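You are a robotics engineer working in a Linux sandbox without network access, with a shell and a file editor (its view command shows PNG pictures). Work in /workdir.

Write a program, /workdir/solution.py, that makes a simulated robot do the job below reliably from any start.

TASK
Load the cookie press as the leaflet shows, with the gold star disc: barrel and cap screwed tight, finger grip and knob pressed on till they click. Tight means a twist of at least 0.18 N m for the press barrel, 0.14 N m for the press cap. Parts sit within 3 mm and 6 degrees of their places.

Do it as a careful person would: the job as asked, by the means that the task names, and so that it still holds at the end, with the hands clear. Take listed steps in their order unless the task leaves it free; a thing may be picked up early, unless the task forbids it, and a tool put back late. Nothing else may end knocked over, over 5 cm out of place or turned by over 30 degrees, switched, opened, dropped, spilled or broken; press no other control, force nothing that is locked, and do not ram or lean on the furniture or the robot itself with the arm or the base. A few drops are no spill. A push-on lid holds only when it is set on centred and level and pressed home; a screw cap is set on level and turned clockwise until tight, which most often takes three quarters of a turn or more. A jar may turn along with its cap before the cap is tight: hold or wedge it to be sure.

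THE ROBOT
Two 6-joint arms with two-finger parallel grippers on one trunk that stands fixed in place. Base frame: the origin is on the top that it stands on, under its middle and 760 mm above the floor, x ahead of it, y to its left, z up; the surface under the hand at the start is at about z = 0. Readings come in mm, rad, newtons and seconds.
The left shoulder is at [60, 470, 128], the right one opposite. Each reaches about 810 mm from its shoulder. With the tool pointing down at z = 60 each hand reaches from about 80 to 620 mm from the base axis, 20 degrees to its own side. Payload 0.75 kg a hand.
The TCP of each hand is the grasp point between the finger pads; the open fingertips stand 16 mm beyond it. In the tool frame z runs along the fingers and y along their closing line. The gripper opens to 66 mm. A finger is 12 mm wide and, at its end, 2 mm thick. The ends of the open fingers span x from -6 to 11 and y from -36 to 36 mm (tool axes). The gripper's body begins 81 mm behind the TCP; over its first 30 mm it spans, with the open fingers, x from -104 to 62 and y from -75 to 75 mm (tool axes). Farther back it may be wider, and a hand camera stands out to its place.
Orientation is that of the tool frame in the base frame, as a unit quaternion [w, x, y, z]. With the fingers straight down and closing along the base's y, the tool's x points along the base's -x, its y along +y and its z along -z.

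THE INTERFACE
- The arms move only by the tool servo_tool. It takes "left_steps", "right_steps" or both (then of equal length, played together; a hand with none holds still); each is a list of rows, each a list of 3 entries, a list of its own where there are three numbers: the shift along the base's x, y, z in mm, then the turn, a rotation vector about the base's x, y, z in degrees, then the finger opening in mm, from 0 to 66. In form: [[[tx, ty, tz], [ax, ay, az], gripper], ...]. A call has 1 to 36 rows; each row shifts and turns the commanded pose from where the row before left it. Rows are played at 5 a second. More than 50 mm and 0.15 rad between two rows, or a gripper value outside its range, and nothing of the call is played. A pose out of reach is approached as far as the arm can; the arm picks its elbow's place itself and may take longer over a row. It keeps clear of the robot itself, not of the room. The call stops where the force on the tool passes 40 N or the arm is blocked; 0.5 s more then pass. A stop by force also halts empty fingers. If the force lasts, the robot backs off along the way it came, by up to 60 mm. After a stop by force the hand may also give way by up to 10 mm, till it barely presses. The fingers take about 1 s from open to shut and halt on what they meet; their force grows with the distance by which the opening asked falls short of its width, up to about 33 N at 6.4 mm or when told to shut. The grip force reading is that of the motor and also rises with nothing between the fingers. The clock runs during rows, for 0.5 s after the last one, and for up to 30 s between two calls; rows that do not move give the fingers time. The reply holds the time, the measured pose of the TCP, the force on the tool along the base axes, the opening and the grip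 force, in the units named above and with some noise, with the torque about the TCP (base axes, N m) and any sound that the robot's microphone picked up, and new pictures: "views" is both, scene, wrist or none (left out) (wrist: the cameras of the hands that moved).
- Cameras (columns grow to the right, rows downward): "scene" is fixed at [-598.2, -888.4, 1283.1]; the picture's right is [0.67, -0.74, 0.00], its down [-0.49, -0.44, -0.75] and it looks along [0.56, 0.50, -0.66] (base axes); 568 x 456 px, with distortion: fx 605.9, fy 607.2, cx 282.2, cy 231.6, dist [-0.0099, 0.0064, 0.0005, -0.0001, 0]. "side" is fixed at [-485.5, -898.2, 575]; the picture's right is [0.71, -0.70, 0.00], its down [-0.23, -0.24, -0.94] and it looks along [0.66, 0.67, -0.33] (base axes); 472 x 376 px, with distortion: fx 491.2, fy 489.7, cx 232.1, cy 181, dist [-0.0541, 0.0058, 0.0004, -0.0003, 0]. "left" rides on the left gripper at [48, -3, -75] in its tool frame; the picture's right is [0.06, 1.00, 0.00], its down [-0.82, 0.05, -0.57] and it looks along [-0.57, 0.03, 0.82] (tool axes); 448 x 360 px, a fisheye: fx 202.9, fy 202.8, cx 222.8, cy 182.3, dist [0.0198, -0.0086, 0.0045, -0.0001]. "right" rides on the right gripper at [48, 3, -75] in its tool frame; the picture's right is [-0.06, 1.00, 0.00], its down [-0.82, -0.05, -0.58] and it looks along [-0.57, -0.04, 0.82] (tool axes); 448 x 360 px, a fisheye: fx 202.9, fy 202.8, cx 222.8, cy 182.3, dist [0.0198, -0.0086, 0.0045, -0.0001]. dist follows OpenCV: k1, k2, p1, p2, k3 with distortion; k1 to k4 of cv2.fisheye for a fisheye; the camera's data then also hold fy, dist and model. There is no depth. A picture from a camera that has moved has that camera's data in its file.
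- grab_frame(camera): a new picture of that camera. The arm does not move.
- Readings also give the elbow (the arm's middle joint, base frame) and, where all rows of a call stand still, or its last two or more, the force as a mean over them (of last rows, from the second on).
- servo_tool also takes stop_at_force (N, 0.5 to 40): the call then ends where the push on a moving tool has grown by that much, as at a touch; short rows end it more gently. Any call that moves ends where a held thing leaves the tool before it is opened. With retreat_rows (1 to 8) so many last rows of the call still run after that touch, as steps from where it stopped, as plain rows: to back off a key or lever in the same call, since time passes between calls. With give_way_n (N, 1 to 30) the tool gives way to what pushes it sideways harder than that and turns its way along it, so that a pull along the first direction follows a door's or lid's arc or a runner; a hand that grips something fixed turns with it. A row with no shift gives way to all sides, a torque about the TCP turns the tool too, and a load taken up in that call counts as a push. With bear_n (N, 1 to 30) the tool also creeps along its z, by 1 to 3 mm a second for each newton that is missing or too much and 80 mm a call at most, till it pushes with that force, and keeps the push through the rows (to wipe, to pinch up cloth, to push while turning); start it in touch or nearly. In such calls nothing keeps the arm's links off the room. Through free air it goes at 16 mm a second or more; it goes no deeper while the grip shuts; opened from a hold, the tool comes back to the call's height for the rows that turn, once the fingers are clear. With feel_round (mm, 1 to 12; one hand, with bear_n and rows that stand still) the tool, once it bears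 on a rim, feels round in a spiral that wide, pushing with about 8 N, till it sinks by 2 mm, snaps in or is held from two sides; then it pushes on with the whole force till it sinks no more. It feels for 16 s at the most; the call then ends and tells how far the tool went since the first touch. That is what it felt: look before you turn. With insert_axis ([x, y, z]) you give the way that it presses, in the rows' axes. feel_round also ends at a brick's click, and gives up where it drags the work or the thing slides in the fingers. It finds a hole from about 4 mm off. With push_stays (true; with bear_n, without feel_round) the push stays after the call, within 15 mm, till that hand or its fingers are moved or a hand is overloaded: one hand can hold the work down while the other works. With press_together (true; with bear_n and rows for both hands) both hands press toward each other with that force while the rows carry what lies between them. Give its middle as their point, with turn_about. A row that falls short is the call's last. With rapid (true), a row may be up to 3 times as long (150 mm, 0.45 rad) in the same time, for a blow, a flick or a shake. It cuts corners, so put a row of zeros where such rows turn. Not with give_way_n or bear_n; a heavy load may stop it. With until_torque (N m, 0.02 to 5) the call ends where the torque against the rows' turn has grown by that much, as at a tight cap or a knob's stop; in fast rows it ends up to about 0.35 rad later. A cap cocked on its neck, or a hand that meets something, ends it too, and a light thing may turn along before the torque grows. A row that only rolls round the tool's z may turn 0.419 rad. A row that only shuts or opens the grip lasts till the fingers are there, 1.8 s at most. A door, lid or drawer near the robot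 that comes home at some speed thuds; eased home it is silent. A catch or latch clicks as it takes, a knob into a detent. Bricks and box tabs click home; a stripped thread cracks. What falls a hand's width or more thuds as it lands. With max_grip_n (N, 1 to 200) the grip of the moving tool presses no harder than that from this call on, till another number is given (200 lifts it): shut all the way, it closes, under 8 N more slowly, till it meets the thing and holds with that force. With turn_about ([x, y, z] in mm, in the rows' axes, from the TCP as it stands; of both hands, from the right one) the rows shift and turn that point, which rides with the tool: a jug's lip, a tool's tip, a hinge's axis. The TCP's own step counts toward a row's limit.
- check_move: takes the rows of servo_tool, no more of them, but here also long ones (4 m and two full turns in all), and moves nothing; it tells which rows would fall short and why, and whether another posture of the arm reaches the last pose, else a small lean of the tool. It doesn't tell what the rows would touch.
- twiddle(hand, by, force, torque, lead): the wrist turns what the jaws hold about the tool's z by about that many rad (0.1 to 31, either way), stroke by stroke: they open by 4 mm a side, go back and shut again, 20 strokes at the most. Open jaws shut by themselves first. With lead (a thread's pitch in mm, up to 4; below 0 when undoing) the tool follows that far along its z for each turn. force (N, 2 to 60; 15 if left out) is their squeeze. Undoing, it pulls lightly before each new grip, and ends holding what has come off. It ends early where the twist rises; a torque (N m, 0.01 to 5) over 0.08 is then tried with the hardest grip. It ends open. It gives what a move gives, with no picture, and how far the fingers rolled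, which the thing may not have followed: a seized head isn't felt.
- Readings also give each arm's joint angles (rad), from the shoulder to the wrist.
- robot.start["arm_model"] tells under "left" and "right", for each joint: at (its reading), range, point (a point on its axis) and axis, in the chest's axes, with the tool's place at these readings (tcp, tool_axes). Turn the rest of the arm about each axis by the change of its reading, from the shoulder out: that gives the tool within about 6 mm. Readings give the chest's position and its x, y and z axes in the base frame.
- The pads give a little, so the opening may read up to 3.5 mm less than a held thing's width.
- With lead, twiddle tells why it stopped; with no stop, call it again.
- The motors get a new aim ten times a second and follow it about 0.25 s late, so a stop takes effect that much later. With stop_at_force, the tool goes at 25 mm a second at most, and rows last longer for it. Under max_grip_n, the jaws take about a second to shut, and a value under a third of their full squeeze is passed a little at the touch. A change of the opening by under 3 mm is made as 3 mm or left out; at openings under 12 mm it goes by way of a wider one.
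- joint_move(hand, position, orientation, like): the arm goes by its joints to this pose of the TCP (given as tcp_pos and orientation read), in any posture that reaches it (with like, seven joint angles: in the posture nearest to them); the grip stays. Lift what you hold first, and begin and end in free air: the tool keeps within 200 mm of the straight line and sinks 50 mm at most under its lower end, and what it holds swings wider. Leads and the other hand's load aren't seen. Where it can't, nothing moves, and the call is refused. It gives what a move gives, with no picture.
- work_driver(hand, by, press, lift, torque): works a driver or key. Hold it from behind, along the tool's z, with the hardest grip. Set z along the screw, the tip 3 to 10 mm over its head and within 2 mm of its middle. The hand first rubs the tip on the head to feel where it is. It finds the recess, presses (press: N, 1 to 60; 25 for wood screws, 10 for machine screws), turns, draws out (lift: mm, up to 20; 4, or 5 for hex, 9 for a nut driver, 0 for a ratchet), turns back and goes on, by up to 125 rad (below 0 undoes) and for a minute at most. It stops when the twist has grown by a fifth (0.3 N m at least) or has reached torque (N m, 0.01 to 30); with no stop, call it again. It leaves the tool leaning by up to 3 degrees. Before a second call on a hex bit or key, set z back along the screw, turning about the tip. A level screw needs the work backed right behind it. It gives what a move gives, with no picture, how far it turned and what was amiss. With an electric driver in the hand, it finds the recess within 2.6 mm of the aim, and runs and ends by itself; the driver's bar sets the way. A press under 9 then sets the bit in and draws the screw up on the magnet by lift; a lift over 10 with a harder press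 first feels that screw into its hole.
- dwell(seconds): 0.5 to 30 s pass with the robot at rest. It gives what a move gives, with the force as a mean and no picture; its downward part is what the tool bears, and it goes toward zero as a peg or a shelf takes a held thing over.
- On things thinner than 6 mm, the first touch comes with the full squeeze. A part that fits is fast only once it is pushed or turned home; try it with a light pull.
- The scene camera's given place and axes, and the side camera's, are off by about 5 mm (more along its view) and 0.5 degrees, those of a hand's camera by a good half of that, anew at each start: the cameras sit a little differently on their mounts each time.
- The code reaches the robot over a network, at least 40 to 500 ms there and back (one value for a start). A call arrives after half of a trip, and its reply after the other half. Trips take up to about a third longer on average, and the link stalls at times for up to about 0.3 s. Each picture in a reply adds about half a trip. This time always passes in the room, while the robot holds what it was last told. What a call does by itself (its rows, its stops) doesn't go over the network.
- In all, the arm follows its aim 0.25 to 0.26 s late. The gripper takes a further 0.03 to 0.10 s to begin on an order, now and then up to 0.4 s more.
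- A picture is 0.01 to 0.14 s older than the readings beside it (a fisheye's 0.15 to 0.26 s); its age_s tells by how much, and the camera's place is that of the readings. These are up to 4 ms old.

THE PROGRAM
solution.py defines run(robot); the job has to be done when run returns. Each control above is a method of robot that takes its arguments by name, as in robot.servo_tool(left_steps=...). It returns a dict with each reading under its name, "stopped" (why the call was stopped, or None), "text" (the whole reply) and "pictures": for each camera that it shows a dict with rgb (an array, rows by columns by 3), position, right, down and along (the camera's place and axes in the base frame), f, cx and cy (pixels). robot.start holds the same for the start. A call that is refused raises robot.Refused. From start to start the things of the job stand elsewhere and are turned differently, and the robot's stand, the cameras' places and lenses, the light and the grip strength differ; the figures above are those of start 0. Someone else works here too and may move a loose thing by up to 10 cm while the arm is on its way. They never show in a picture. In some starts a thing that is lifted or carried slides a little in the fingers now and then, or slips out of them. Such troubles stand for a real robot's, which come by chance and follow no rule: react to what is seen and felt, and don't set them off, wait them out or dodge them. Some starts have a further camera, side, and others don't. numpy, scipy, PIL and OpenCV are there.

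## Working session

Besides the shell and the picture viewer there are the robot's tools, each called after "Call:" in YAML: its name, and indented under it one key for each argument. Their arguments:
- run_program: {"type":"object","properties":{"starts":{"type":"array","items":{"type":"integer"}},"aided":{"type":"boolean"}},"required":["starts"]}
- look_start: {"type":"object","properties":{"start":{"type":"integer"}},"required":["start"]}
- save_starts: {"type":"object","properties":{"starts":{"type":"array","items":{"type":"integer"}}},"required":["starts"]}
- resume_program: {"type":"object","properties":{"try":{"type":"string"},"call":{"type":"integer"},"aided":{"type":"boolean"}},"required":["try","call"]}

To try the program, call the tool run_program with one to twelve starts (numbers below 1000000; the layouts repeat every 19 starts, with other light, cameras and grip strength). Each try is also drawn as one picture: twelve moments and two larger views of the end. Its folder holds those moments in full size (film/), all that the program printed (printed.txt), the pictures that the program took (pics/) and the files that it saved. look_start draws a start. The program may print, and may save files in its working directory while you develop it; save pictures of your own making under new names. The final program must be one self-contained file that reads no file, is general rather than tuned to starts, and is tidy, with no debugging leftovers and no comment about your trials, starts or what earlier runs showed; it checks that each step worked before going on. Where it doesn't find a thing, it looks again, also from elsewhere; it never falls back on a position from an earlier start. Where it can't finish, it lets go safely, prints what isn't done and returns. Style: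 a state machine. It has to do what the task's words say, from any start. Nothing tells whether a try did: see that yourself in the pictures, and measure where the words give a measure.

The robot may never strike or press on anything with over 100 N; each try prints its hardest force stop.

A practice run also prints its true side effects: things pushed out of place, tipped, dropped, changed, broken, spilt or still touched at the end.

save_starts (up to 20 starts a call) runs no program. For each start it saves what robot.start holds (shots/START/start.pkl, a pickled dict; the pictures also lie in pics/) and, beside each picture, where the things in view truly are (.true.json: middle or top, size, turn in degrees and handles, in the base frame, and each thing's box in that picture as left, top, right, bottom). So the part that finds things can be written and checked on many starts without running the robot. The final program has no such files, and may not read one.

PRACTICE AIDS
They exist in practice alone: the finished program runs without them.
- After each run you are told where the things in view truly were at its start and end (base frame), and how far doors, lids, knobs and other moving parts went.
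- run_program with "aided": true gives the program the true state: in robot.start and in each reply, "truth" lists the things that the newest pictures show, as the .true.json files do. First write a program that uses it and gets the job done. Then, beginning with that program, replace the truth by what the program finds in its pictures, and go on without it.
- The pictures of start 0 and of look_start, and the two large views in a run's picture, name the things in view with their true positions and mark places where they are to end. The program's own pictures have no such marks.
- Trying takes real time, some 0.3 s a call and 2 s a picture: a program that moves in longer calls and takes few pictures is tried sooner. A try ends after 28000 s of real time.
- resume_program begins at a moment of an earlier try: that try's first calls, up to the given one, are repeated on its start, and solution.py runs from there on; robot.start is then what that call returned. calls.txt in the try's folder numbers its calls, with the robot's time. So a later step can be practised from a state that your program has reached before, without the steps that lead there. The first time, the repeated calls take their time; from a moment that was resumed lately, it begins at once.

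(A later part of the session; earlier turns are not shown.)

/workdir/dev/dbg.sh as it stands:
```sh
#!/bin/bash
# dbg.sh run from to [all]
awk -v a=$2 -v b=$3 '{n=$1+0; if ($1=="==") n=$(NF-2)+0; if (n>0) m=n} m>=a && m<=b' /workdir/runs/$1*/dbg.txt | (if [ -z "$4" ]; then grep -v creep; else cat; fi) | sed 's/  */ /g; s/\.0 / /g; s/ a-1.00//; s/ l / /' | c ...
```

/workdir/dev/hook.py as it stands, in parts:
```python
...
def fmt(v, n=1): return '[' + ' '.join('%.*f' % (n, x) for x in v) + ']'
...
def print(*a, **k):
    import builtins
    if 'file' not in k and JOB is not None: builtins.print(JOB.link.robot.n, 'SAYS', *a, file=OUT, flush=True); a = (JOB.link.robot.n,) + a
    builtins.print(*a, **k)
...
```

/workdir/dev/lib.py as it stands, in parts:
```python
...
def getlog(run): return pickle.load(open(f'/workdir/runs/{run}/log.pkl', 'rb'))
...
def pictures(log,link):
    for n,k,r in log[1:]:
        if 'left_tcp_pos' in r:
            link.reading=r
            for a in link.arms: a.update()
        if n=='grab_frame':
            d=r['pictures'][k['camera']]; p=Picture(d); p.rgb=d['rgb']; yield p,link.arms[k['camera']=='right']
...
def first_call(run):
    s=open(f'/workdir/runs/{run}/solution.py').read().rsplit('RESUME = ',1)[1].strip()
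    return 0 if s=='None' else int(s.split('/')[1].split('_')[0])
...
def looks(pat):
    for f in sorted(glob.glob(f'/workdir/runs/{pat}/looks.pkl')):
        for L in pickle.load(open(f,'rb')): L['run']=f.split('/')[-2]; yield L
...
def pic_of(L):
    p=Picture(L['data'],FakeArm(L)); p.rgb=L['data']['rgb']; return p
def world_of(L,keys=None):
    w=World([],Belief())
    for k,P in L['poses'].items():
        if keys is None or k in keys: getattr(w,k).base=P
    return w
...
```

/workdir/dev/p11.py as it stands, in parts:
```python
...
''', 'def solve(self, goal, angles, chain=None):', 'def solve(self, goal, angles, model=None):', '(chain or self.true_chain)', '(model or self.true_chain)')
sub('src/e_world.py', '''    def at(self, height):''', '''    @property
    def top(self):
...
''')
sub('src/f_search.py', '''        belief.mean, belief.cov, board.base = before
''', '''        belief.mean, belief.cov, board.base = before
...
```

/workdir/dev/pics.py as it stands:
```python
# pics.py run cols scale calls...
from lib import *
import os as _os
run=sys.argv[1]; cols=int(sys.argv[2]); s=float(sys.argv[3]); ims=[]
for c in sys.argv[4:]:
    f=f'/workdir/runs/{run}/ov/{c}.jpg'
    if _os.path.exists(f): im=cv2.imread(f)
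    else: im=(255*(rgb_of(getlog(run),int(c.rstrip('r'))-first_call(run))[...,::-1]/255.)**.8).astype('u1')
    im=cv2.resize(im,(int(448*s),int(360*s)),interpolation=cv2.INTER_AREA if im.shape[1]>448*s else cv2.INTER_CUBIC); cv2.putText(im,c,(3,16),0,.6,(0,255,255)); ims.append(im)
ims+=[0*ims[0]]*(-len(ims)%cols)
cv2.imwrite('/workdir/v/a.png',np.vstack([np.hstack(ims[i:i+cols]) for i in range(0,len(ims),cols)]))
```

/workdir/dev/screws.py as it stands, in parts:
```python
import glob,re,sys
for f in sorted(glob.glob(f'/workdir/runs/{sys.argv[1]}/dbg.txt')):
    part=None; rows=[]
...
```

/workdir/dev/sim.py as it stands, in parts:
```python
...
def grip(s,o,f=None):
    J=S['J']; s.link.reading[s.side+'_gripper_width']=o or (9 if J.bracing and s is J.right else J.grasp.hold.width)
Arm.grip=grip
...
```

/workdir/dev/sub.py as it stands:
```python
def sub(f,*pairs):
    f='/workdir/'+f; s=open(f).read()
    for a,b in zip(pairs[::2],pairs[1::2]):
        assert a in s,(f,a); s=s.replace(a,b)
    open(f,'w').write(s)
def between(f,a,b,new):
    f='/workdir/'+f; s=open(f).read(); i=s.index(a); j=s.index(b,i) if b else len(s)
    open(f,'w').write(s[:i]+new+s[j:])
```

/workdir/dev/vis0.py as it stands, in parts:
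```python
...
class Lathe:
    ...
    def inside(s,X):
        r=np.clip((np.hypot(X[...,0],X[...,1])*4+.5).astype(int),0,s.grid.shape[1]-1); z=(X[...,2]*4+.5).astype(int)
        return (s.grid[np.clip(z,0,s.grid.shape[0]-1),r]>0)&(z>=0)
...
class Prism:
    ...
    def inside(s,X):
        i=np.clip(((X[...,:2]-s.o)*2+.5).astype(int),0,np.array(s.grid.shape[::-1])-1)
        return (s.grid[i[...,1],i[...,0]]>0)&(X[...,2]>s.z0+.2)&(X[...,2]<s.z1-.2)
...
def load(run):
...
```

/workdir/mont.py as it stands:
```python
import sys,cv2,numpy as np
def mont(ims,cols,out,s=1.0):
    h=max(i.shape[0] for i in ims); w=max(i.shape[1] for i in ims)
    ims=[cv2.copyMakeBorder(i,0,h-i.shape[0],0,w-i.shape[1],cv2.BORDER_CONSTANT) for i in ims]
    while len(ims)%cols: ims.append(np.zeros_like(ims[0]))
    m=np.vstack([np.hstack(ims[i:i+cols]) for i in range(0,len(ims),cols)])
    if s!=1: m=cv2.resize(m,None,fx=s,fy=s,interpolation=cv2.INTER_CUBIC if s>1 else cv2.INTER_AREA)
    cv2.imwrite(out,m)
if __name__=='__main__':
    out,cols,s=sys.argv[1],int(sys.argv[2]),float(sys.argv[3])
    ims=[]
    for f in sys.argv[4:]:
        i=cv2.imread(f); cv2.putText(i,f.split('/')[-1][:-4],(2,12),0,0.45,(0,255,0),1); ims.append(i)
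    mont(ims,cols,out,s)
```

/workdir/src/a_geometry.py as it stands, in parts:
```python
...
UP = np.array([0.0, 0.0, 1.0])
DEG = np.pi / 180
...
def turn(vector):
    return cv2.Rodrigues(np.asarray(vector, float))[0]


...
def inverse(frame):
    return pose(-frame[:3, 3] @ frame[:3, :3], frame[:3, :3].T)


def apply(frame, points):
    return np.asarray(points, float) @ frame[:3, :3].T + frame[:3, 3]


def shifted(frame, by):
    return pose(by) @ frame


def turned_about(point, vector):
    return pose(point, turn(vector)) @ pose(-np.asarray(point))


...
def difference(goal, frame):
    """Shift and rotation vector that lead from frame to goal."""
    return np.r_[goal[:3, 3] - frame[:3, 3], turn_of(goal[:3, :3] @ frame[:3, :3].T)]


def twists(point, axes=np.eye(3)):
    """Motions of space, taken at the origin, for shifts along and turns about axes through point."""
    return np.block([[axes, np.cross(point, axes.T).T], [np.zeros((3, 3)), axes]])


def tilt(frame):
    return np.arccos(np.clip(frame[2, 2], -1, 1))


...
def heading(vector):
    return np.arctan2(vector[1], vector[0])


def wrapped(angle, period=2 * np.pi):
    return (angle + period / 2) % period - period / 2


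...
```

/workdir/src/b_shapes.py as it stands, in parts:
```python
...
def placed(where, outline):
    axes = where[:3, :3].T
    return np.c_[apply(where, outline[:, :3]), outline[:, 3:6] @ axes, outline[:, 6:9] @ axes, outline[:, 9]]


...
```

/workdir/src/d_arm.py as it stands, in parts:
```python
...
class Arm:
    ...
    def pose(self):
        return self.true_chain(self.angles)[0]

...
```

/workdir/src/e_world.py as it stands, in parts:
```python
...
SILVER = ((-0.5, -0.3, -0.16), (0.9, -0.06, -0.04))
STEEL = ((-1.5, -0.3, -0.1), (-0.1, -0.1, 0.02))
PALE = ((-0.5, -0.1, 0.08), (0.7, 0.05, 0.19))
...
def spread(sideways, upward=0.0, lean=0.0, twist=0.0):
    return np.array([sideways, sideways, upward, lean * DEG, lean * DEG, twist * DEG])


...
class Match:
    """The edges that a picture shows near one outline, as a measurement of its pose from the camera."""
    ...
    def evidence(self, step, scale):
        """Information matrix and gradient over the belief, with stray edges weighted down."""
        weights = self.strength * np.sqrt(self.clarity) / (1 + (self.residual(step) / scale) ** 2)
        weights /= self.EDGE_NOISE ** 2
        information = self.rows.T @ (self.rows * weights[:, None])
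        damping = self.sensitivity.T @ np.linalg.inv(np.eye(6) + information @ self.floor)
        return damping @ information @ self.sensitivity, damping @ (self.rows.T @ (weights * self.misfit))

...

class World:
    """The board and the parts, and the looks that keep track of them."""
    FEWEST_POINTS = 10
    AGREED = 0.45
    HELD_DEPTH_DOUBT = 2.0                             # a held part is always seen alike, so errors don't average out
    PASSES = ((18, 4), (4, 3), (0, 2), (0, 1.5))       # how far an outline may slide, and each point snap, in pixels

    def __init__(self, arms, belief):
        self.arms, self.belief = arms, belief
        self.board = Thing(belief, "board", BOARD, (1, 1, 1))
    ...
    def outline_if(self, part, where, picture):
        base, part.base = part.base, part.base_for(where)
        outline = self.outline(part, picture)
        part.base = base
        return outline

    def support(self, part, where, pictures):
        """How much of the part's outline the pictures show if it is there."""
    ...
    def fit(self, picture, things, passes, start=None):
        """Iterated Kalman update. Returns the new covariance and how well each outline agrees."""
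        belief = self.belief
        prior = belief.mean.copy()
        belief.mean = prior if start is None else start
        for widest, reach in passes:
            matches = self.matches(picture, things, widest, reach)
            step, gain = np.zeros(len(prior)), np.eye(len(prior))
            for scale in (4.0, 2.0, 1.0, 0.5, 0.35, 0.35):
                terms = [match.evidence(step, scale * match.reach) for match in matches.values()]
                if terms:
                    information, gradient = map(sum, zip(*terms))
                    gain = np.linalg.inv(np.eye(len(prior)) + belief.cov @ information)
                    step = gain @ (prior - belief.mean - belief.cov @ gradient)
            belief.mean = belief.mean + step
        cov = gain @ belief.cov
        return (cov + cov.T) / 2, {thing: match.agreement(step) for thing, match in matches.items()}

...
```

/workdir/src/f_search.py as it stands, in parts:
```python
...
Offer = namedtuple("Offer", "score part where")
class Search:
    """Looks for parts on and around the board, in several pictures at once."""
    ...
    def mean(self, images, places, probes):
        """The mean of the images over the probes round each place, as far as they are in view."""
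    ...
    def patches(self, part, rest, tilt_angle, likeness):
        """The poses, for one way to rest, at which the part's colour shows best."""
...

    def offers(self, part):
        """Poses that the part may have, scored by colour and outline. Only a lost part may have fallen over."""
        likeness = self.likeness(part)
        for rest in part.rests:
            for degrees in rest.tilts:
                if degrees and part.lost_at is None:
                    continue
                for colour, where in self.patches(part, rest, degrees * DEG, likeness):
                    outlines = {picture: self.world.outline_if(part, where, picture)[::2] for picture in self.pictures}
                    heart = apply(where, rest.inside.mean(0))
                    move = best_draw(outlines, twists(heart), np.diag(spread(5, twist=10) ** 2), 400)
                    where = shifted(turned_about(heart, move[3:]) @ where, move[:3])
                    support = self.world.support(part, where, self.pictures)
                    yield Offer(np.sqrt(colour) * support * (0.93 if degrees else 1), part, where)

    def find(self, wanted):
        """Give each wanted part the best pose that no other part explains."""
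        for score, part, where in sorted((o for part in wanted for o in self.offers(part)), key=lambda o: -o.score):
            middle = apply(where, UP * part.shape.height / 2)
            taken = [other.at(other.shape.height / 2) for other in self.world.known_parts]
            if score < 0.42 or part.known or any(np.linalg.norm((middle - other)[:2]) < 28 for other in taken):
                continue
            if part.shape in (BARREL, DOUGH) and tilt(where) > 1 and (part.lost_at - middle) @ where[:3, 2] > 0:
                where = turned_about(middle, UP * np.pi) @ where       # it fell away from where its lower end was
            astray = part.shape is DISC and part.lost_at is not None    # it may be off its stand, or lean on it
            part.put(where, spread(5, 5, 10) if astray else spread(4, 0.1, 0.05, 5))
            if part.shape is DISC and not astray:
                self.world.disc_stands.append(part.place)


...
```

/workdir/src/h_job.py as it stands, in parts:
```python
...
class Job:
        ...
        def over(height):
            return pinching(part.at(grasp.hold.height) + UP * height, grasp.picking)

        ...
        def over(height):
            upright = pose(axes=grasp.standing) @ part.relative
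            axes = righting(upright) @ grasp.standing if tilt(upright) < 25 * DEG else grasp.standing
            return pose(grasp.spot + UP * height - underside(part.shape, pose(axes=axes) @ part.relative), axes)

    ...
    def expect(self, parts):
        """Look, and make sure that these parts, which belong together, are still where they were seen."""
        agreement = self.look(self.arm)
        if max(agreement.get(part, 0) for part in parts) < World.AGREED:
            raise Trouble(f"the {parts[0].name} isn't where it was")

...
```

View /workdir/v/a.png

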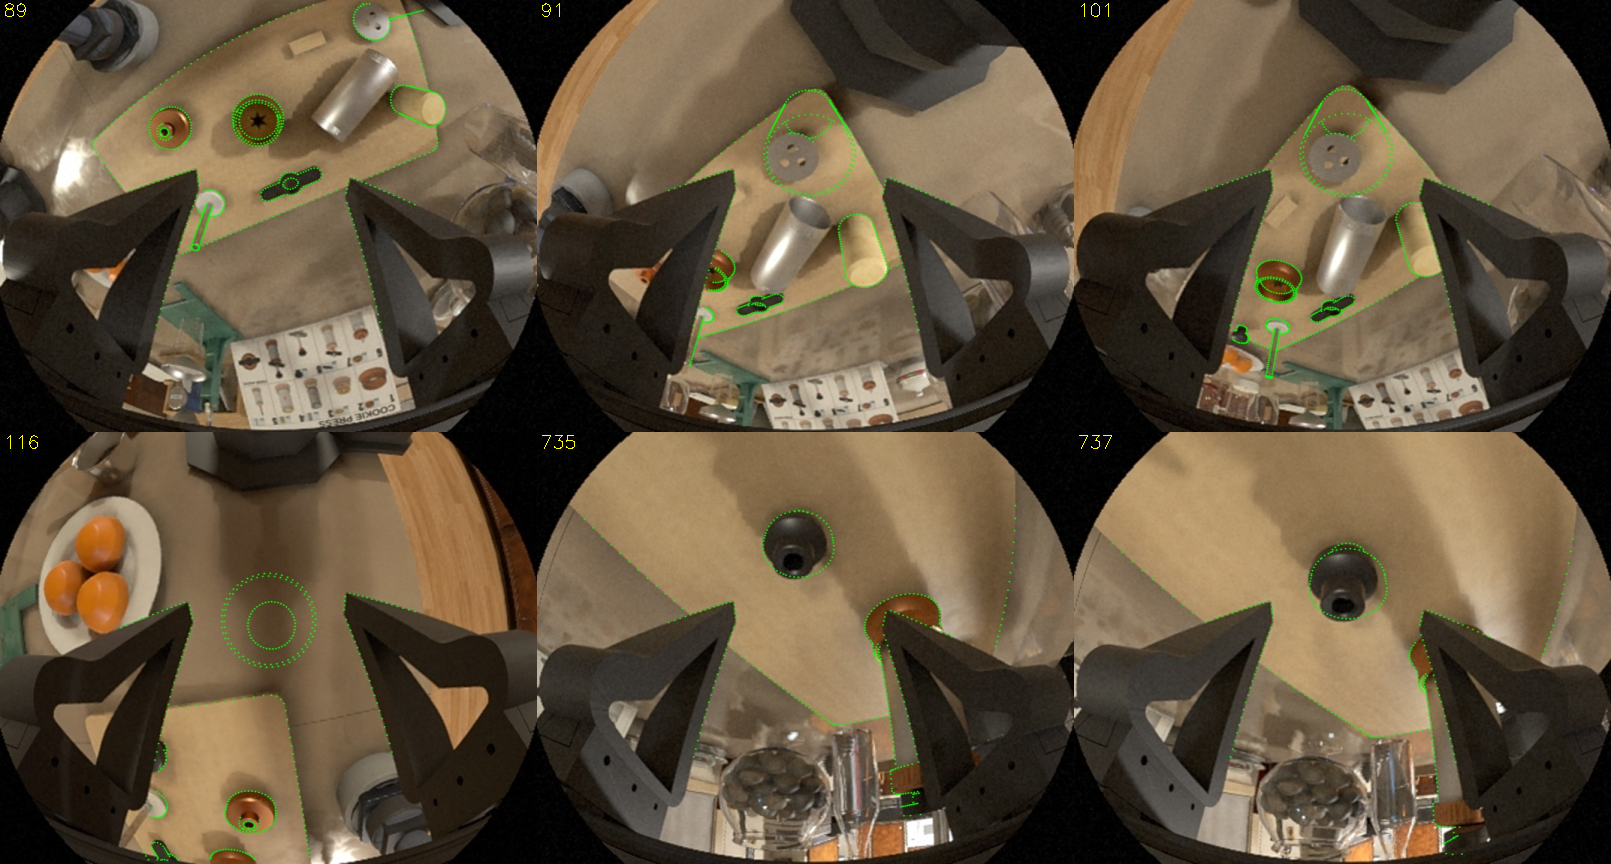

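```bash
cd /workdir/dev; cat > slips.py <<'EOF'
from lib import *
for f in sorted(glob.glob(f'/workdir/runs/{sys.argv[1]}/dbg.txt')):
    txt=open(f).read()
    if 'left the tool' not in txt and 'INJECT' not in txt: continue
    run=f.split('/')[-2]; log=getlog(run); LK=list(looks(run)); ev=[(int(l.split()[0]),'inj' if 'INJECT' in l else 'REAL') for l in txt.split('\n') if 'SAYS' in l and ('left the tool' in l or 'INJECT' in l)]
    for n,kind in ev:
        b=[L for L in LK if L['call']<=n][-1]; k=b['step']; a=next((L for L in LK if L['call']>n+3 and k in L['fresh']),None); r=log[n-first_call(run)][2]; sd=b['side']
        tb=b['true'][k]; ta=a and a['true'][k]
        print(run[4:],kind,n,k,'from',fmt(tb['centre'],0),'t%d'%tb['tilt'],'hand',fmt(log[b['call']-1][2].get(sd+'_tcp_pos',[0]),0),'->',fmt(r.get(sd+'_tcp_pos',[0]),0),'yaw %d lean %d'%(heading(-b['tool'][:3,0])/DEG,180-tilt(b['tool'])/DEG),'w',r.get(sd+'_gripper_width'),'| to',ta and (fmt(ta['centre'],0),'t%d'%ta['tilt'],'dir %d'%(heading(np.subtract(ta['centre'],tb['centre']))/DEG)))
EOF
python3 slips.py '02*'; python3 slips.py '019*'; python3 pics.py 022_start58 3 1.2 107 114 120 126 > /dev/null; cp ../v/a.png ../v/b.png; python3 pics.py 022_start59 3 1.2 406 408 410 ; python3 -c "
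import cv2,numpy as np
a=cv2.imread('../v/a.png');b=cv2.imread('../v/b.png'); b[432:,537:]=a[:,:1074]; cv2.imwrite('../v/a.png',b)"
```

```text
start51 REAL 538 knob from [271 -102 55] t1 hand [272 -97 74] -> [272 -96 181] yaw -59 lean 19 w 0.0 | to ('[287 -210 17]', 't3', 'dir -81')
start53 REAL 327 cap from [174 -6 52] t1 hand [170 -9 78] -> [170 -9 178] yaw -71 lean 0 w 0.0 | to ('[156 -12 26]', 't0', 'dir -161')
start55 REAL 192 dough from [204 244 51] t0 hand [206 248 84] -> [205 245 116] yaw -60 lean 0 w 21.4 | to ('[249 275 33]', 't90', 'dir 34')
start55 REAL 285 dough from [192 202 33] t90 hand [211 192 45] -> [211 192 73] yaw -36 lean 40 w 19.8 | to ('[200 197 33]', 't90', 'dir -32')
start58 inj 28 star from [130 149 49] t0 hand [136 156 62] -> [136 156 97] yaw -23 lean 0 w 48.5 | to ('[128 147 21]', 't0', 'dir -135')
start58 inj 100 barrel from [270 189 95] t1 hand [273 193 107] -> [273 192 142] yaw -47 lean 0 w 49.8 | to ('[449 303 26]', 't90', 'dir 32')
start59 inj 30 star from [147 144 48] t0 hand [154 143 60] -> [155 141 146] yaw -24 lean 0 w 48.5 | to ('[143 143 21]', 't0', 'dir -165')
start59 inj 95 barrel from [290 169 96] t1 hand [295 168 107] -> [296 166 193] yaw -48 lean 0 w 49.9 | to ('[291 169 70]', 't0', 'dir 0')
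start59 inj 248 dough from [254 253 78] t0 hand [259 252 109] -> [261 251 195] yaw -60 lean 0 w 36.5 | to ('[207 245 33]', 't90', 'dir -170')
start59 inj 399 plunger from [309 -71 91] t1 hand [310 -72 114] -> [310 -73 202] yaw -72 lean 18 w 8.6 | to ('[225 -39 26]', 't100', 'dir 159')
start60 inj 31 star from [117 140 51] t0 hand [122 132 66] -> [175 158 72] yaw -23 lean 0 w 48.5 | to ('[169 165 13]', 't0', 'dir 25')
start60 REAL 69 star from [192 206 13] t0 hand [190 192 34] -> [190 194 58] yaw 23 lean 20 w 0.0 | to ('[192 209 13]', 't0', 'dir 90')
start60 inj 336 plunger from [278 -71 87] t1 hand [277 -76 116] -> [277 -77 121] yaw -72 lean 18 w 8.6 | to ('[278 -70 66]', 't0', 'dir 90')
start60 REAL 420 cap from [147 -66 49] t1 hand [148 -76 71] -> [149 -75 164] yaw -60 lean 1 w 0.0 | to ('[145 -68 26]', 't0', 'dir -135')
start60 inj 721 knob from [244 -156 57] t0 hand [236 -162 83] -> [236 -161 91] yaw -35 lean 29 w 34.2 | to ('[143 -118 27]', 't67', 'dir 159')
start61 inj 75 barrel from [278 223 95] t1 hand [275 217 109] -> [229 211 133] yaw -59 lean 0 w 50.0 | to ('[216 230 38]', 't90', 'dir 173')
start61 inj 718 knob from [245 -100 50] t1 hand [244 -101 73] -> [305 96 99] yaw -60 lean 19 w 34.0 | to ('[238 16 28]', 't180', 'dir 93')
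start62 inj 202 dough from [309 224 78] t0 hand [306 221 112] -> [283 149 136] yaw -59 lean 0 w 36.9 | to ('[290 164 33]', 't90', 'dir -107')
start62 inj 351 plunger from [279 -102 94] t0 hand [279 -100 125] -> [258 150 137] yaw -71 lean 20 w 9.0 | to ('[246 131 26]', 't100', 'dir 98')
start66 inj 29 star from [160 173 50] t0 hand [159 168 64] -> [160 168 70] yaw -35 lean 0 w 48.6 | to ('[158 174 21]', 't0', 'dir 153')
start66 inj 335 cap from [171 -35 48] t1 hand [168 -44 70] -> [237 -41 114] yaw -60 lean 1 w 20.7 | to ('[300 -9 26]', 't0', 'dir 11')
start66 inj 498 grip from [328 68 41] t1 hand [326 64 52] -> [316 39 114] yaw 103 lean 20 w 31.6 | to ('[274 3 18]', 't0', 'dir -129')
start21 REAL 319 cap from [178 -66 26] t0 hand [182 -69 42] -> [182 -69 64] yaw -59 lean 0 w 0.0 | to None
start23 REAL 343 cap from [153 -6 51] t1 hand [149 -10 74] -> [149 10 128] yaw -59 lean 1 w 0.0 | to ('[152 15 26]', 't0', 'dir 92')
start24 REAL 188 dough from [307 224 79] t0 hand [304 220 112] -> [290 180 157] yaw -59 lean 0 w 21.3 | to ('[357 205 33]', 't90', 'dir -20')Traceback (most recent call last):
  File "/workdir/dev/pics.py", line 8, in <module>
    else: im=(255*(rgb_of(getlog(run),int(c.rstrip('r'))-first_call(run))[...,::-1]/255.)**.8).astype('u1')
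                   ~~~~~~^^^^^^^^^^^^^^^^^^^^^^^^^^^^^^^^^^^^^^^^^^^^^^^^
  File "/workdir/dev/lib.py", line 64, in rgb_of
    def rgb_of(log,i): return list(log[i][2]['pictures'].values())[0]['rgb']
                                   ~~~~~~~~~^^^^^^^^^^^^
KeyError: 'pictures'
```

View /workdir/v/a.png

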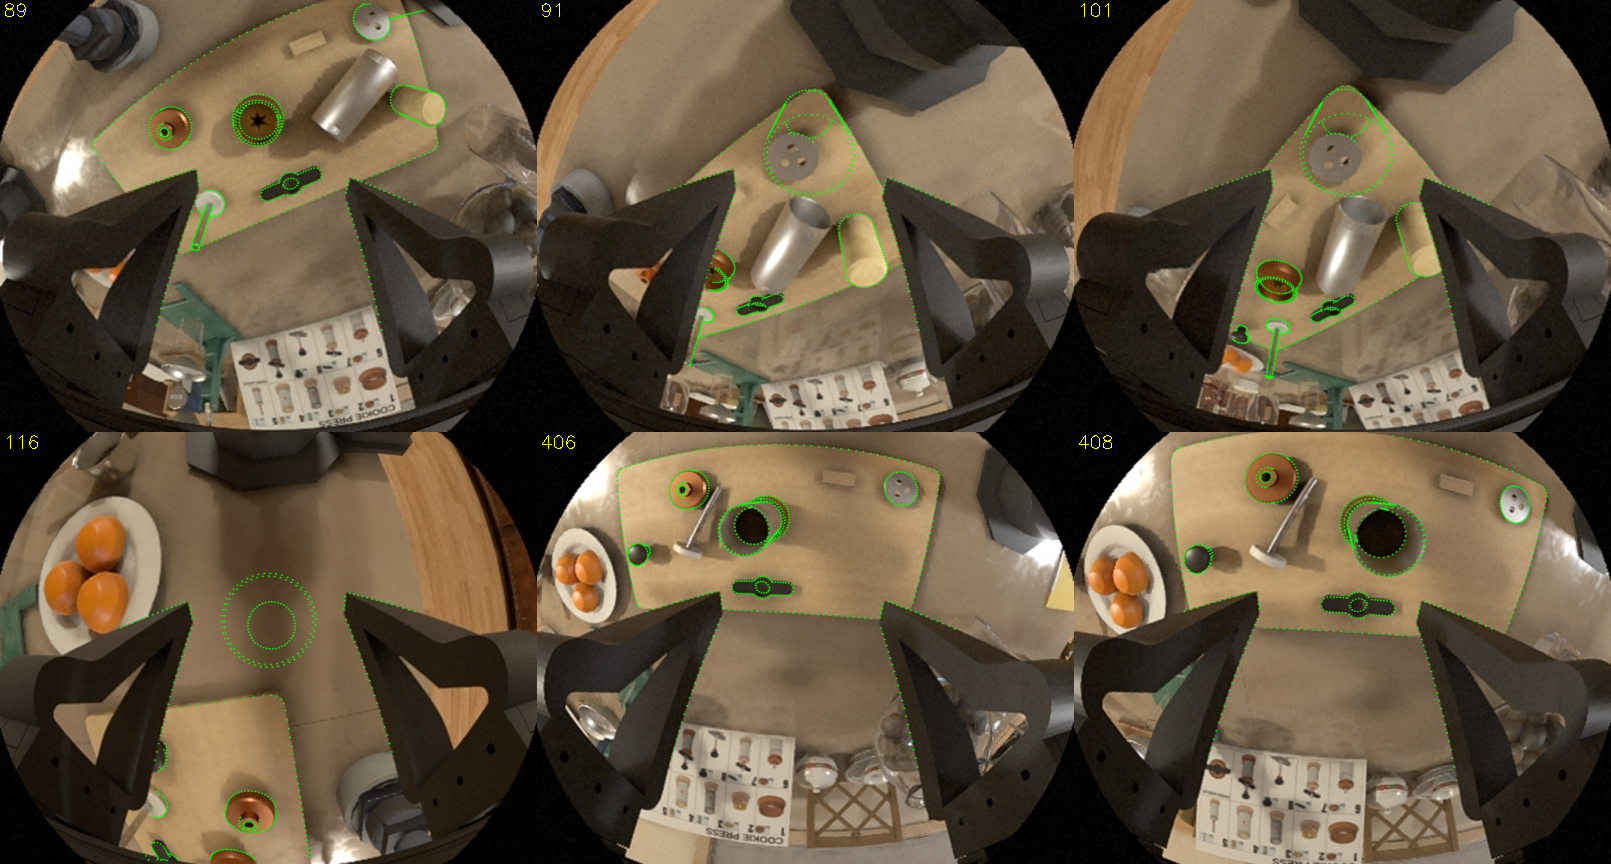

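```bash
cd /workdir/dev; cat > mkcases.py <<'EOF'
# collect re-finding cases: survey pictures after each recovery, with the close-up before it
from lib import *
cases=[]
for pat in sys.argv[1:]:
  for f in sorted(glob.glob(f'/workdir/runs/{pat}/dbg.txt')):
    run=f.split('/')[-2]; txt=open(f).read().split('\n')
    ns=[int(l.split()[-3]) for l in txt if l.startswith('== SURVEY')][1:]
    if not ns: continue
    LK=list(looks(run)); fails={int(l.split()[0]) for l in txt if "isn't where it was" in l}; seen=[]
    print(run,'end tilts',{k:t['tilt'] for k,t in LK[-1]['true'].items() if t['tilt']>5})
    for n in ns:
        S=[L for L in LK if L['state']=='SURVEY %d'%n]
        if len(S)<3: continue
        k=S[0]['step']; T=S[-1]['true'][k]; key=(k,tuple(np.round(np.array(T['centre'])/8)))
        if key in seen: continue
        seen.append(key)
        close=[L for L in LK if L['call']>S[-1]['call'] and L['state'].startswith('PICK') and not L['held']][:1]
        close=[L for L in close if np.linalg.norm(np.subtract(L['true'][k]['centre'],T['centre']))<4]
        cases.append(dict(run=run,n=n,k=k,true=S[-1]['true'],far=S[:4],close=close,poses=S[-1]['poses']))
pickle.dump(cases,open('/workdir/dev/cases.pkl','wb')); print(len(cases))
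EOF
python3 mkcases.py '019*' '02*'
cat > refind.py <<'EOF'
from lib import *
import time,os
C=pickle.load(open('/workdir/dev/cases.pkl','rb'))
sel=os.environ.get('K')
for i,c in list(enumerate(C))[int(sys.argv[1])::int(sys.argv[2])]:
    k=c['k']
    if sel and k not in sel: continue
    T=c['true'][k]; b=c['true']['board']; w=world_of(dict(poses=c['poses'])); part=getattr(w,k)
    B=pose([b['centre'][0],b['centre'][1],0],turn(UP*b['yaw']*DEG)); M=w.board.pose
    if abs(wrapped(difference(M,B)[5]))>2: B=B@pose(axes=turn(UP*np.pi))
    tc=apply(M@inverse(B),T['centre']); part.base=None; part.lost_at=tc; out=[]
    for Ls in [c['far'][:3]]+([c['close']+c['far'][:3]] if c['close'] else []):
        pics=[pic_of(L) for L in Ls]; t0=time.time(); offers=sorted(Search(w,pics).offers(part),key=lambda o:-o.score)
        def right(o): return np.linalg.norm((apply(o.where,UP*part.shape.height/2)-tc)[:2])<10 and abs(tilt(o.where)/DEG-T['tilt'])<15
        def show(o): return 'none' if o is None else '%.2f(s%.2f t%d d%d)'%(o.score,w.support(part,o.where,pics),tilt(o.where)/DEG+.5,np.linalg.norm((apply(o.where,UP*part.shape.height/2)-tc)[:2]))
        g=next((o for o in offers if right(o)),None); bad=next((o for o in offers if not right(o)),None)
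        out.append(('   ' if offers and right(offers[0]) else 'XX ')+show(g)+' vs '+show(bad))
    print(i,c['run'][9:],k,'t%d'%T['tilt'],' | '.join(out),'%.0fs'%(time.time()-t0),flush=True)
EOF
export OMP_NUM_THREADS=1; python3 refind.py 0 2 > /tmp/s1 & python3 refind.py 1 2 > /tmp/s2; wait; sort -k3,3 -s /tmp/s1 /tmp/s2
```

```text
019_start19 end tilts {}Traceback (most recent call last):
  File "/workdir/dev/mkcases.py", line 12, in <module>
    S=[L for L in LK if L['state']=='SURVEY %d'%n]
                        ~^^^^^^^^^
KeyError: 'state'
Traceback (most recent call last):
Traceback (most recent call last):
  File "/workdir/dev/refind.py", line 3, in <module>
    C=pickle.load(open('/workdir/dev/cases.pkl','rb'))
                  ~~~~^^^^^^^^^^^^^^^^^^^^^^^^^^^^^^^
  File "/workdir/dev/refind.py", line 3, in <module>
    C=pickle.load(open('/workdir/dev/cases.pkl','rb'))
                  ~~~~^^^^^^^^^^^^^^^^^^^^^^^^^^^^^^^
FileNotFoundError: [Errno 2] No such file or directory: '/workdir/dev/cases.pkl'
FileNotFoundError: [Errno 2] No such file or directory: '/workdir/dev/cases.pkl'
```

```bash
cd /workdir/dev; python3 mkcases.py '02[12]*'; export OMP_NUM_THREADS=1; python3 refind.py 0 2 > /tmp/s1 & python3 refind.py 1 2 > /tmp/s2; wait; sort -k3,3 -s /tmp/s1 /tmp/s2
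```

```text
021_start40 end tilts {}
021_start43 end tilts {}
021_start44 end tilts {}
021_start45 end tilts {}
021_start46 end tilts {}
022_start48 end tilts {}
022_start50 end tilts {}
022_start51 end tilts {}
022_start53 end tilts {}
022_start55 end tilts {}
022_start58 end tilts {'dough': 180, 'barrel': 90}
022_start59 end tilts {'plunger': 100, 'clover': 180}
022_start60 end tilts {}
022_start61 end tilts {'knob': 180}
022_start62 end tilts {}
022_start66 end tilts {}
45
2 43 barrel t0    0.37(s0.56 t0 d6) vs 0.33(s0.47 t0 d371) | XX none vs 0.60(s0.89 t90 d234) 5s
20 58 barrel t90    0.45(s0.62 t90 d3) vs 0.38(s0.54 t90 d354) 3s
22 59 barrel t0    0.68(s0.81 t0 d0) vs 0.35(s0.47 t90 d330) |    0.69(s0.86 t0 d0) vs 0.35(s0.47 t90 d330) 5s
34 61 barrel t90    0.44(s0.66 t90 d0) vs 0.42(s0.51 t0 d172) | XX none vs 0.42(s0.51 t0 d172) 5s
19 58 barrel t90    0.49(s0.75 t90 d2) vs 0.39(s0.55 t90 d374) 3s
33 61 barrel t90    0.55(s0.83 t90 d0) vs 0.41(s0.49 t0 d146) |    0.56(s0.84 t90 d1) vs 0.37(s0.52 t90 d343) 6s
35 61 barrel t0    0.73(s0.89 t0 d0) vs 0.38(s0.48 t0 d200) |    0.65(s0.82 t0 d0) vs 0.38(s0.48 t0 d200) 6s
0 40 cap t0    0.67(s0.82 t0 d2) vs 0.49(s0.60 t143 d6) |    0.72(s0.86 t0 d0) vs 0.44(s0.55 t90 d223) 4s
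6 45 cap t0    0.75(s0.80 t0 d0) vs 0.53(s0.60 t143 d5) |    0.79(s0.83 t0 d0) vs 0.51(s0.64 t90 d342) 3s
10 50 cap t0    0.76(s0.89 t0 d0) vs 0.57(s0.73 t180 d6) |    0.74(s0.83 t0 d1) vs 0.46(s0.56 t143 d7) 3s
12 53 cap t0    0.87(s0.88 t0 d1) vs 0.59(s0.65 t143 d5) |    0.88(s0.89 t0 d1) vs 0.48(s0.54 t143 d4) 4s
7 45 cap t0    0.71(s0.81 t0 d0) vs 0.54(s0.65 t90 d314) |    0.71(s0.79 t0 d0) vs 0.39(s0.47 t180 d8) 4s
29 60 cap t0    0.65(s0.74 t0 d1) vs 0.57(s0.67 t90 d341) |    0.70(s0.77 t0 d0) vs 0.42(s0.51 t90 d325) 3s
43 66 cap t0 XX 0.48(s0.48 t0 d6) vs 0.62(s0.69 t180 d5) |    0.83(s0.84 t0 d2) vs 0.45(s0.55 t90 d288) 3s
14 55 dough t90    0.71(s0.81 t90 d0) vs 0.32(s0.47 t0 d26) |    0.69(s0.79 t90 d0) vs 0.42(s0.59 t90 d10) 5s
16 55 dough t0    0.70(s0.81 t0 d0) vs 0.41(s0.70 t0 d272) |    0.67(s0.77 t0 d1) vs 0.31(s0.40 t90 d20) 5s
24 59 dough t0    0.68(s0.81 t0 d0) vs 0.35(s0.45 t90 d20) |    0.68(s0.80 t0 d1) vs 0.28(s0.38 t90 d20) 4s
38 62 dough t0    0.68(s0.81 t0 d0) vs 0.36(s0.49 t90 d20) |    0.72(s0.84 t0 d0) vs 0.34(s0.44 t90 d19) 6s
5 45 dough t0    0.73(s0.85 t0 d1) vs 0.35(s0.42 t90 d8) |    0.70(s0.81 t0 d1) vs 0.26(s0.33 t90 d8) 3s
13 55 dough t90    0.77(s0.84 t90 d0) vs 0.40(s0.52 t0 d18) |    0.71(s0.78 t90 d0) vs 0.44(s0.63 t90 d15) 4s
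15 55 dough t90    0.70(s0.81 t90 d0) vs 0.42(s0.59 t90 d15) |    0.71(s0.82 t90 d0) vs 0.38(s0.58 t90 d13) 4s
23 59 dough t90    0.78(s0.84 t90 d1) vs 0.32(s0.47 t90 d41) |    0.79(s0.85 t90 d1) vs 0.40(s0.58 t90 d11) 3s
37 62 dough t90    0.81(s0.89 t90 d0) vs 0.44(s0.63 t90 d13) |    0.80(s0.88 t90 d0) vs 0.43(s0.62 t90 d13) 6s
4 44 grip t0    0.66(s0.69 t0 d2) vs 0.66(s0.74 t180 d2) 4s
8 46 grip t0    0.79(s0.81 t0 d1) vs 0.66(s0.72 t180 d2) 3s
30 60 grip t0 XX none vs 0.35(s0.48 t0 d455) |    0.56(s0.73 t0 d0) vs 0.37(s0.53 t180 d2) 5s
44 66 grip t0    0.72(s0.82 t0 d1) vs 0.58(s0.70 t180 d2) |    0.78(s0.85 t0 d1) vs 0.52(s0.61 t180 d1) 5s
1 40 grip t0    0.83(s0.83 t0 d0) vs 0.53(s0.56 t180 d3) 4s
9 48 grip t0    0.78(s0.88 t0 d1) vs 0.58(s0.69 t180 d2) |    0.74(s0.88 t0 d0) vs 0.56(s0.70 t180 d0) 5s
32 60 knob t0    0.73(s0.92 t0 d0) vs 0.60(s0.74 t90 d0) |    0.73(s0.91 t0 d0) vs 0.53(s0.67 t90 d1) 7s
36 61 knob t180 XX 0.67(s0.92 t180 d1) vs 0.69(s0.91 t0 d3) |    0.65(s0.90 t180 d1) vs 0.46(s0.63 t68 d1) 9s
11 51 knob t3 XX none vs 0.50(s0.64 t68 d7) |    0.55(s0.77 t0 d2) vs 0.52(s0.65 t90 d2) 6s
31 60 knob t67    0.71(s0.87 t68 d1) vs 0.60(s0.77 t90 d1) |    0.69(s0.83 t68 d1) vs 0.47(s0.59 t90 d1) 7s
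28 60 plunger t0    0.75(s0.77 t0 d0) vs 0.39(s0.46 t100 d38) |    0.76(s0.78 t0 d0) vs 0.33(s0.39 t100 d255) 2s
40 62 plunger t100    0.68(s0.74 t100 d1) vs 0.36(s0.39 t100 d90) |    0.71(s0.77 t100 d1) vs 0.34(s0.40 t100 d422) 3s
3 43 plunger t0    0.84(s0.85 t0 d0) vs 0.32(s0.38 t100 d231) |    0.84(s0.86 t0 d0) vs 0.30(s0.35 t100 d37) 3s
17 55 plunger t0    0.80(s0.84 t0 d0) vs 0.31(s0.35 t100 d37) |    0.77(s0.85 t0 d0) vs 0.31(s0.37 t100 d211) 2s
25 59 plunger t100    0.49(s0.54 t100 d7) vs 0.34(s0.39 t100 d325) 2s
39 62 plunger t100    0.69(s0.76 t100 d0) vs 0.35(s0.41 t100 d520) |    0.68(s0.75 t100 d0) vs 0.35(s0.41 t100 d520) 3s
41 62 plunger t0    0.76(s0.79 t0 d1) vs 0.36(s0.41 t100 d38) |    0.79(s0.82 t0 d0) vs 0.44(s0.52 t100 d510) 3s
18 58 star t0    0.89(s0.89 t0 d0) vs 0.13(s0.25 t0 d11) |    0.92(s0.92 t0 d0) vs 0.14(s0.26 t0 d13) 0s
26 60 star t0    0.90(s0.95 t0 d2) vs 0.18(s0.36 t0 d14) 0s
42 66 star t0    0.91(s0.91 t0 d1) vs 0.23(s0.43 t0 d13) |    0.94(s0.94 t0 d1) vs 0.23(s0.40 t0 d16) 0s
21 59 star t0    0.95(s0.95 t0 d0) vs 0.22(s0.39 t0 d13) |    0.95(s0.95 t0 d0) vs 0.21(s0.39 t0 d15) 0s
27 60 star t0    0.80(s0.85 t0 d2) vs 0.16(s0.30 t0 d10) |    0.64(s0.67 t0 d4) vs 0.17(s0.36 t0 d10) 0s
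```

```bash
cd /workdir; dev/dbg.sh 022_start60 44 102 all | grep -vE "look $|== (PLAN|SURVEY|RECOVER)" | cut -c1-120 | sed -n '1,32p;40,66p'
```

```text
45 look star [165.3 156.8 19.0] t0.8 a0.97 (true [169 165 12] y-64 t0) 
== PICK star disc t 90 call 45 cpu 14
46 MOVED star [169.0, 165.0, 13.0] [190.0, 207.0, 13.0] tilt 0 hand [174 59 258]
47 look star [165.3 156.8 19.0] t0.8 a0.32 (true [190 207 12] y-64 t0) LOW star 0.32 
47 SAYS Setback: the star disc isn't where it was.
48 grip 66 force 0 F [0.4 -5.5 -1.1] Tz 0.08 w 65.7 
49 glide [163 158 197] [-0.9 0.9 2.5] yaw -12 lean 20 F [1.1 -1.8 -2.6] Tz -0.06 w 65.7 
51 look star [163.3 155.2 19.0] t1.5 a0.45 (true [190 207 12] y-64 t0) 
53 look star [163.3 155.2 19.1] t1.5 a0.25 (true [190 207 12] y-64 t0) LOW star 0.25 
55 look star [163.3 155.2 19.1] t1.5 a0.25 (true [190 207 12] y-64 t0) LOW star 0.25 
57 look star [186.1 198.5 18.6] t4.6 a1.00 (true [190 207 12] y-64 t0) 
== PICK star disc t 117 call 57 cpu 18
59 look star [186 200.4 13.9] t0.5 a0.90 (true [190 207 12] y-64 t0) 
60 glide [186 202 43] [-0.8 -2 -0.4] yaw 24 lean 20 F [-0.1 0.4 1.8] Tz 0.02 w 65.7 
61 look star [186.2 200.6 13.4] t0.3 a0.86 (true [190 207 12] y-64 t0) 
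62 creep z 29.5 [-1.7 -1.6 0.1] F [0.8 0.4 1.5] Tz 0.07 w 65.7 
63 creep z 28.8 [-0.6 -0.1 -0.6] F [0.1 0 1.7] Tz 0.00 w 65.7 
64 creep z 20.9 [0.4 -0 0.9] F [-0.6 0.6 1.0] Tz -0.04 w 65.7 
65 creep z 17.1 [0.1 0.3 -1.7] F [-1.1 -0.2 6.2] Tz 0.05 w 65.5 
66 look star [186.2 200.6 13.2] t0.3 a0.83 (true [190 207 12] y-64 t0) 
67 grip 0 20 force 19.3 F [1.2 -0.8 6.2] Tz -0.01 w 47.7 
68 look star [187.3 199 13.3] t0.3 a0.62 (true [192 206 12] y-71 t0) foot [183 40.6 12.0] t0 (true [188 47 12] y-85 t0) 
69 SAYS Setback: the left arm stopped in row 3 (left hand): the held thing left the tool; the commanded pose is now the 
70 grip 0 force 26.1 F [-0.4 -0.3 0.1] Tz 0.03 w 0 
71 grip 66 force 0 F [-0.4 -0.3 1.2] Tz 0.02 w 66 
72 glide [186 198 199] [-0.8 1.3 1.1] yaw 24 lean 20 F [0.1 -0.8 -2.4] Tz -0.01 w 66 
80 look star [186.9 199.8 19.8] t4.3 a1.00 (true [192 209 12] y-70 t0) 
== PICK star disc t 159 call 80 cpu 22
82 look star [187.3 201.7 14.2] t1 a0.96 (true [192 209 12] y-70 t0) 
83 glide [186 202 42] [0.5 -0.9 0.9] yaw 24 lean 20 F [0.6 -1.1 1.2] Tz 0.08 w 66 
84 look star [187.6 201.9 13.3] t0.1 a0.89 (true [192 209 12] y-70 t0) 
85 creep z 23.5 [0.4 -0.2 -0.5] F [0.1 -0.9 2.6] Tz 0.08 w 66 
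== CARRY star disc t 177 call 92 cpu 23
93 glide [187 201 84] [-0.5 -0.1 1.1] yaw 24 lean 20 F [0 -0.9 -2.7] Tz -0.04 w 47.7 
94 look star [188 201.7 67.8] t0.2 a0.85 (true [192 208 67] y-69 t0) foot [183 40.5 12.0] t0 a0.62 (true [188 47 12] y-8
96 look star [188.1 159.1 68.1] t0.2 a0.85 (true [193 166 67] y-70 t0) foot [183 40.5 12.0] t0 a0.68 (true [188 47 12] y
98 look star [188.1 117.2 67.6] t0.4 a0.94 (true [193 124 66] y-69 t0) foot [183 40.5 12.0] t0 a0.78 (true [188 47 12] y
100 look star [183.9 79.1 66.9] t10.6 a0.86 (true [190 85 61] y-124 t11) foot [183 40.5 12.0] t0 a0.74 (true [188 47 12]
102 look star [184.4 40.4 69.6] t0.2 a0.70 (true [190 45 68] y-177 t0) foot [183 40.5 12.0] t0 a0.73 (true [188 47 12] y
```

```bash
cd /workdir; cat > /tmp/p.py <<'EOF'
import sys; sys.path.insert(0,'/workdir/dev')
from sub import *
sub('src/e_world.py','STEEL = ((-1.5, -0.3, -0.1), (-0.1, -0.1, 0.02))','STEEL = ((-1.5, -0.3, -0.1), (0.7, -0.09, 0.02))')
between('src/f_search.py','    def offers(self, part):','    def find(','''    def settled(self, part, where, heart):
        """The pose nearby, at the same height and tilt, at which the part's outline lies on the pictures' edges."""
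        cov = np.diag(spread(4, twist=8) ** 2)
        outlines = {picture: self.world.outline_if(part, where, picture) for picture in self.pictures}
        move = np.eye(4)
        for widest, reach in ((7, 3), (3, 2.5), (0, 2), (0, 1.5)):
            matches = [Match(picture, placed(move, outline), twists(heart), cov, part.contrast, widest, reach)
                       for picture, outline in outlines.items() if len(outline) >= World.FEWEST_POINTS]
            step = best_step(matches, cov, np.zeros(6))[0]
            move = shifted(turned_about(heart, step[3:]), step[:3]) @ move
        return move @ where

    def offers(self, part):
        """Poses that the part may have, scored by colour and outline. Only a lost part may have fallen over."""
        likeness = self.likeness(part)
        for rest in part.rests:
            for degrees in rest.tilts:
                if degrees and part.lost_at is None:
                    continue
                for colour, where in self.patches(part, rest, degrees * DEG, likeness):
                    where = self.settled(part, where, apply(where, rest.inside.mean(0)))
                    strayed = 0 if part.lost_at is None else np.linalg.norm(where[:2, 3] - part.lost_at[:2])
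                    chance = (1 - degrees / 1500) * (1 - 0.2 * min(strayed / 300, 1) ** 2)
                    yield Offer(chance * np.sqrt(colour) * self.world.support(part, where, self.pictures), part, where)

''')
sub('src/e_world.py','''            step, gain = np.zeros(len(prior)), np.eye(len(prior))
            for scale in (4.0, 2.0, 1.0, 0.5, 0.35, 0.35):
                terms = [match.evidence(step, scale * match.reach) for match in matches.values()]
                if terms:
                    information, gradient = map(sum, zip(*terms))
                    gain = np.linalg.inv(np.eye(len(prior)) + belief.cov @ information)
                    step = gain @ (prior - belief.mean - belief.cov @ gradient)
''','''            step, gain = best_step(matches.values(), belief.cov, prior - belief.mean)
''','''class World:
''','''def best_step(matches, cov, expected):
    """The change of the unknowns that suits the matches best, and the factor by which their covariance shrinks."""
    step, gain = 0 * expected, np.eye(len(cov))
    for scale in (4.0, 2.0, 1.0, 0.5, 0.35, 0.35) if matches else ():
        information, gradient = map(sum, zip(*(match.evidence(step, scale * match.reach) for match in matches)))
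        gain = np.linalg.inv(np.eye(len(cov)) + cov @ information)
        step = gain @ (expected - cov @ gradient)
    return step, gain


class World:
''')
EOF
python3 /tmp/p.py; cd dev; export OMP_NUM_THREADS=1; python3 refind.py 0 2 > /tmp/s1 & python3 refind.py 1 2 > /tmp/s2; wait; sort -k3,3 -s /tmp/s1 /tmp/s2 | sed 's/(s0\./(./g; s/ 0\./ ./g; s/  */ /g'
```

```text
2 43 barrel t0 XX none vs .30(.46 t0 d372) | XX none vs .33(.58 t90 d266) 5s
20 58 barrel t90 XX none vs .28(.45 t90 d575) 3s
22 59 barrel t0 .71(.86 t0 d0) vs .29(.41 t0 d384) | .67(.84 t0 d0) vs .29(.46 t90 d406) 5s
34 61 barrel t90 .63(.69 t90 d1) vs .39(.51 t90 d25) | .58(.64 t90 d0) vs .34(.44 t0 d192) 5s
19 58 barrel t90 XX none vs .31(.51 t90 d613) 3s
33 61 barrel t90 .73(.83 t90 d0) vs .39(.50 t0 d166) | .72(.84 t90 d0) vs .36(.56 t0 d256) 5s
35 61 barrel t0 .72(.88 t0 d1) vs .41(.55 t0 d244) | .69(.88 t0 d0) vs .41(.55 t0 d244) 6s
0 40 cap t0 .74(.89 t0 d1) vs .57(.76 t180 d8) | .74(.89 t0 d0) vs .38(.53 t143 d12) 3s
6 45 cap t0 .78(.84 t0 d0) vs .51(.60 t143 d7) | .81(.85 t0 d0) vs .45(.65 t90 d335) 2s
10 50 cap t0 .76(.88 t0 d0) vs .58(.76 t143 d4) | .75(.84 t0 d0) vs .46(.59 t143 d8) 3s
12 53 cap t0 .86(.87 t0 d0) vs .63(.72 t143 d7) | .88(.89 t0 d0) vs .50(.58 t143 d5) 3s
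7 45 cap t0 .70(.81 t0 d1) vs .54(.71 t180 d6) | .71(.79 t0 d1) vs .40(.51 t180 d7) 3s
29 60 cap t0 .65(.75 t0 d1) vs .46(.60 t180 d6) | .70(.78 t0 d1) vs .44(.66 t90 d341) 2s
43 66 cap t0 .87(.87 t0 d2) vs .60(.71 t143 d4) | .87(.88 t0 d2) vs .50(.56 t143 d6) 3s
14 55 dough t90 .73(.82 t90 d0) vs .39(.57 t90 d29) | .70(.80 t90 d0) vs .40(.57 t90 d23) 4s
16 55 dough t0 .70(.81 t0 d0) vs .31(.38 t90 d10) | .70(.80 t0 d0) vs .29(.37 t90 d20) 4s
24 59 dough t0 .69(.82 t0 d0) vs .36(.46 t90 d19) | .69(.81 t0 d0) vs .30(.40 t90 d20) 3s
38 62 dough t0 .70(.82 t0 d0) vs .38(.46 t90 d1) | .72(.84 t0 d0) vs .33(.42 t90 d18) 5s
5 45 dough t0 .73(.85 t0 d1) vs .37(.43 t90 d21) | .68(.79 t0 d0) vs .28(.35 t90 d20) 2s
13 55 dough t90 .77(.84 t90 d1) vs .39(.55 t90 d26) | .79(.86 t90 d0) vs .33(.46 t90 d27) 4s
15 55 dough t90 .70(.81 t90 d0) vs .40(.56 t90 d23) | .72(.82 t90 d0) vs .36(.55 t90 d31) 3s
23 59 dough t90 .78(.83 t90 d0) vs .39(.57 t90 d26) | .78(.84 t90 d0) vs .43(.62 t90 d19) 3s
37 62 dough t90 .82(.90 t90 d1) vs .46(.64 t90 d19) | .80(.87 t90 d0) vs .44(.60 t90 d20) 5s
4 44 grip t0 .80(.83 t0 d1) vs .57(.67 t180 d0) 3s
8 46 grip t0 .75(.77 t0 d0) vs .60(.69 t180 d0) 3s
30 60 grip t0 XX none vs .30(.50 t180 d239) | .56(.73 t0 d0) vs .40(.59 t180 d0) 4s
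44 66 grip t0 .75(.84 t0 d1) vs .53(.68 t180 d1) | .77(.84 t0 d1) vs .51(.64 t180 d0) 4s
1 40 grip t0 .76(.76 t0 d0) vs .63(.72 t180 d1) 3s
9 48 grip t0 .76(.85 t0 d0) vs .59(.74 t180 d0) | .74(.87 t0 d0) vs .53(.69 t180 d0) 5s
32 60 knob t0 .72(.92 t0 d0) vs .61(.75 t90 d1) | .73(.91 t0 d0) vs .54(.65 t68 d6) 6s
36 61 knob t180 XX .61(.90 t180 d0) vs .69(.91 t0 d3) | .61(.90 t180 d0) vs .53(.71 t68 d0) 7s
11 51 knob t3 XX none vs .66(.83 t68 d8) | .56(.79 t0 d1) vs .51(.62 t68 d3) 6s
31 60 knob t67 .75(.91 t68 d0) vs .62(.77 t90 d1) | .77(.91 t68 d1) vs .51(.62 t90 d0) 6s
28 60 plunger t0 .83(.84 t0 d2) vs .40(.52 t100 d213) | .79(.81 t0 d1) vs .37(.48 t100 d270) 2s
40 62 plunger t100 .72(.78 t100 d0) vs .42(.62 t100 d507) | .57(.62 t100 d2) vs .42(.62 t100 d507) 2s
3 43 plunger t0 .86(.87 t0 d0) vs .36(.47 t100 d229) | .86(.88 t0 d0) vs .34(.43 t100 d262) 2s
17 55 plunger t0 .84(.88 t0 d1) vs .34(.39 t100 d35) | .78(.86 t0 d0) vs .36(.48 t100 d204) 2s
25 59 plunger t100 .53(.58 t100 d6) vs .39(.50 t100 d263) 2s
39 62 plunger t100 .70(.77 t100 d0) vs .37(.54 t100 d493) | .68(.75 t100 d0) vs .37(.54 t100 d493) 3s
41 62 plunger t0 .81(.85 t0 d0) vs .34(.39 t100 d40) | .80(.83 t0 d0) vs .41(.60 t100 d566) 3s
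18 58 star t0 .89(.89 t0 d0) vs .18(.30 t0 d20) | .92(.92 t0 d0) vs .13(.22 t0 d21) 0s
26 60 star t0 .89(.95 t0 d1) vs .19(.40 t0 d32) 0s
42 66 star t0 .89(.89 t0 d1) vs .26(.44 t0 d27) | .91(.91 t0 d1) vs .22(.38 t0 d27) 0s
21 59 star t0 .97(.97 t0 d0) vs .25(.44 t0 d26) | .96(.96 t0 d0) vs .19(.36 t0 d27) 0s
27 60 star t0 .83(.87 t0 d3) vs .24(.51 t0 d29) | .63(.66 t0 d4) vs .21(.43 t0 d26) 0s
```

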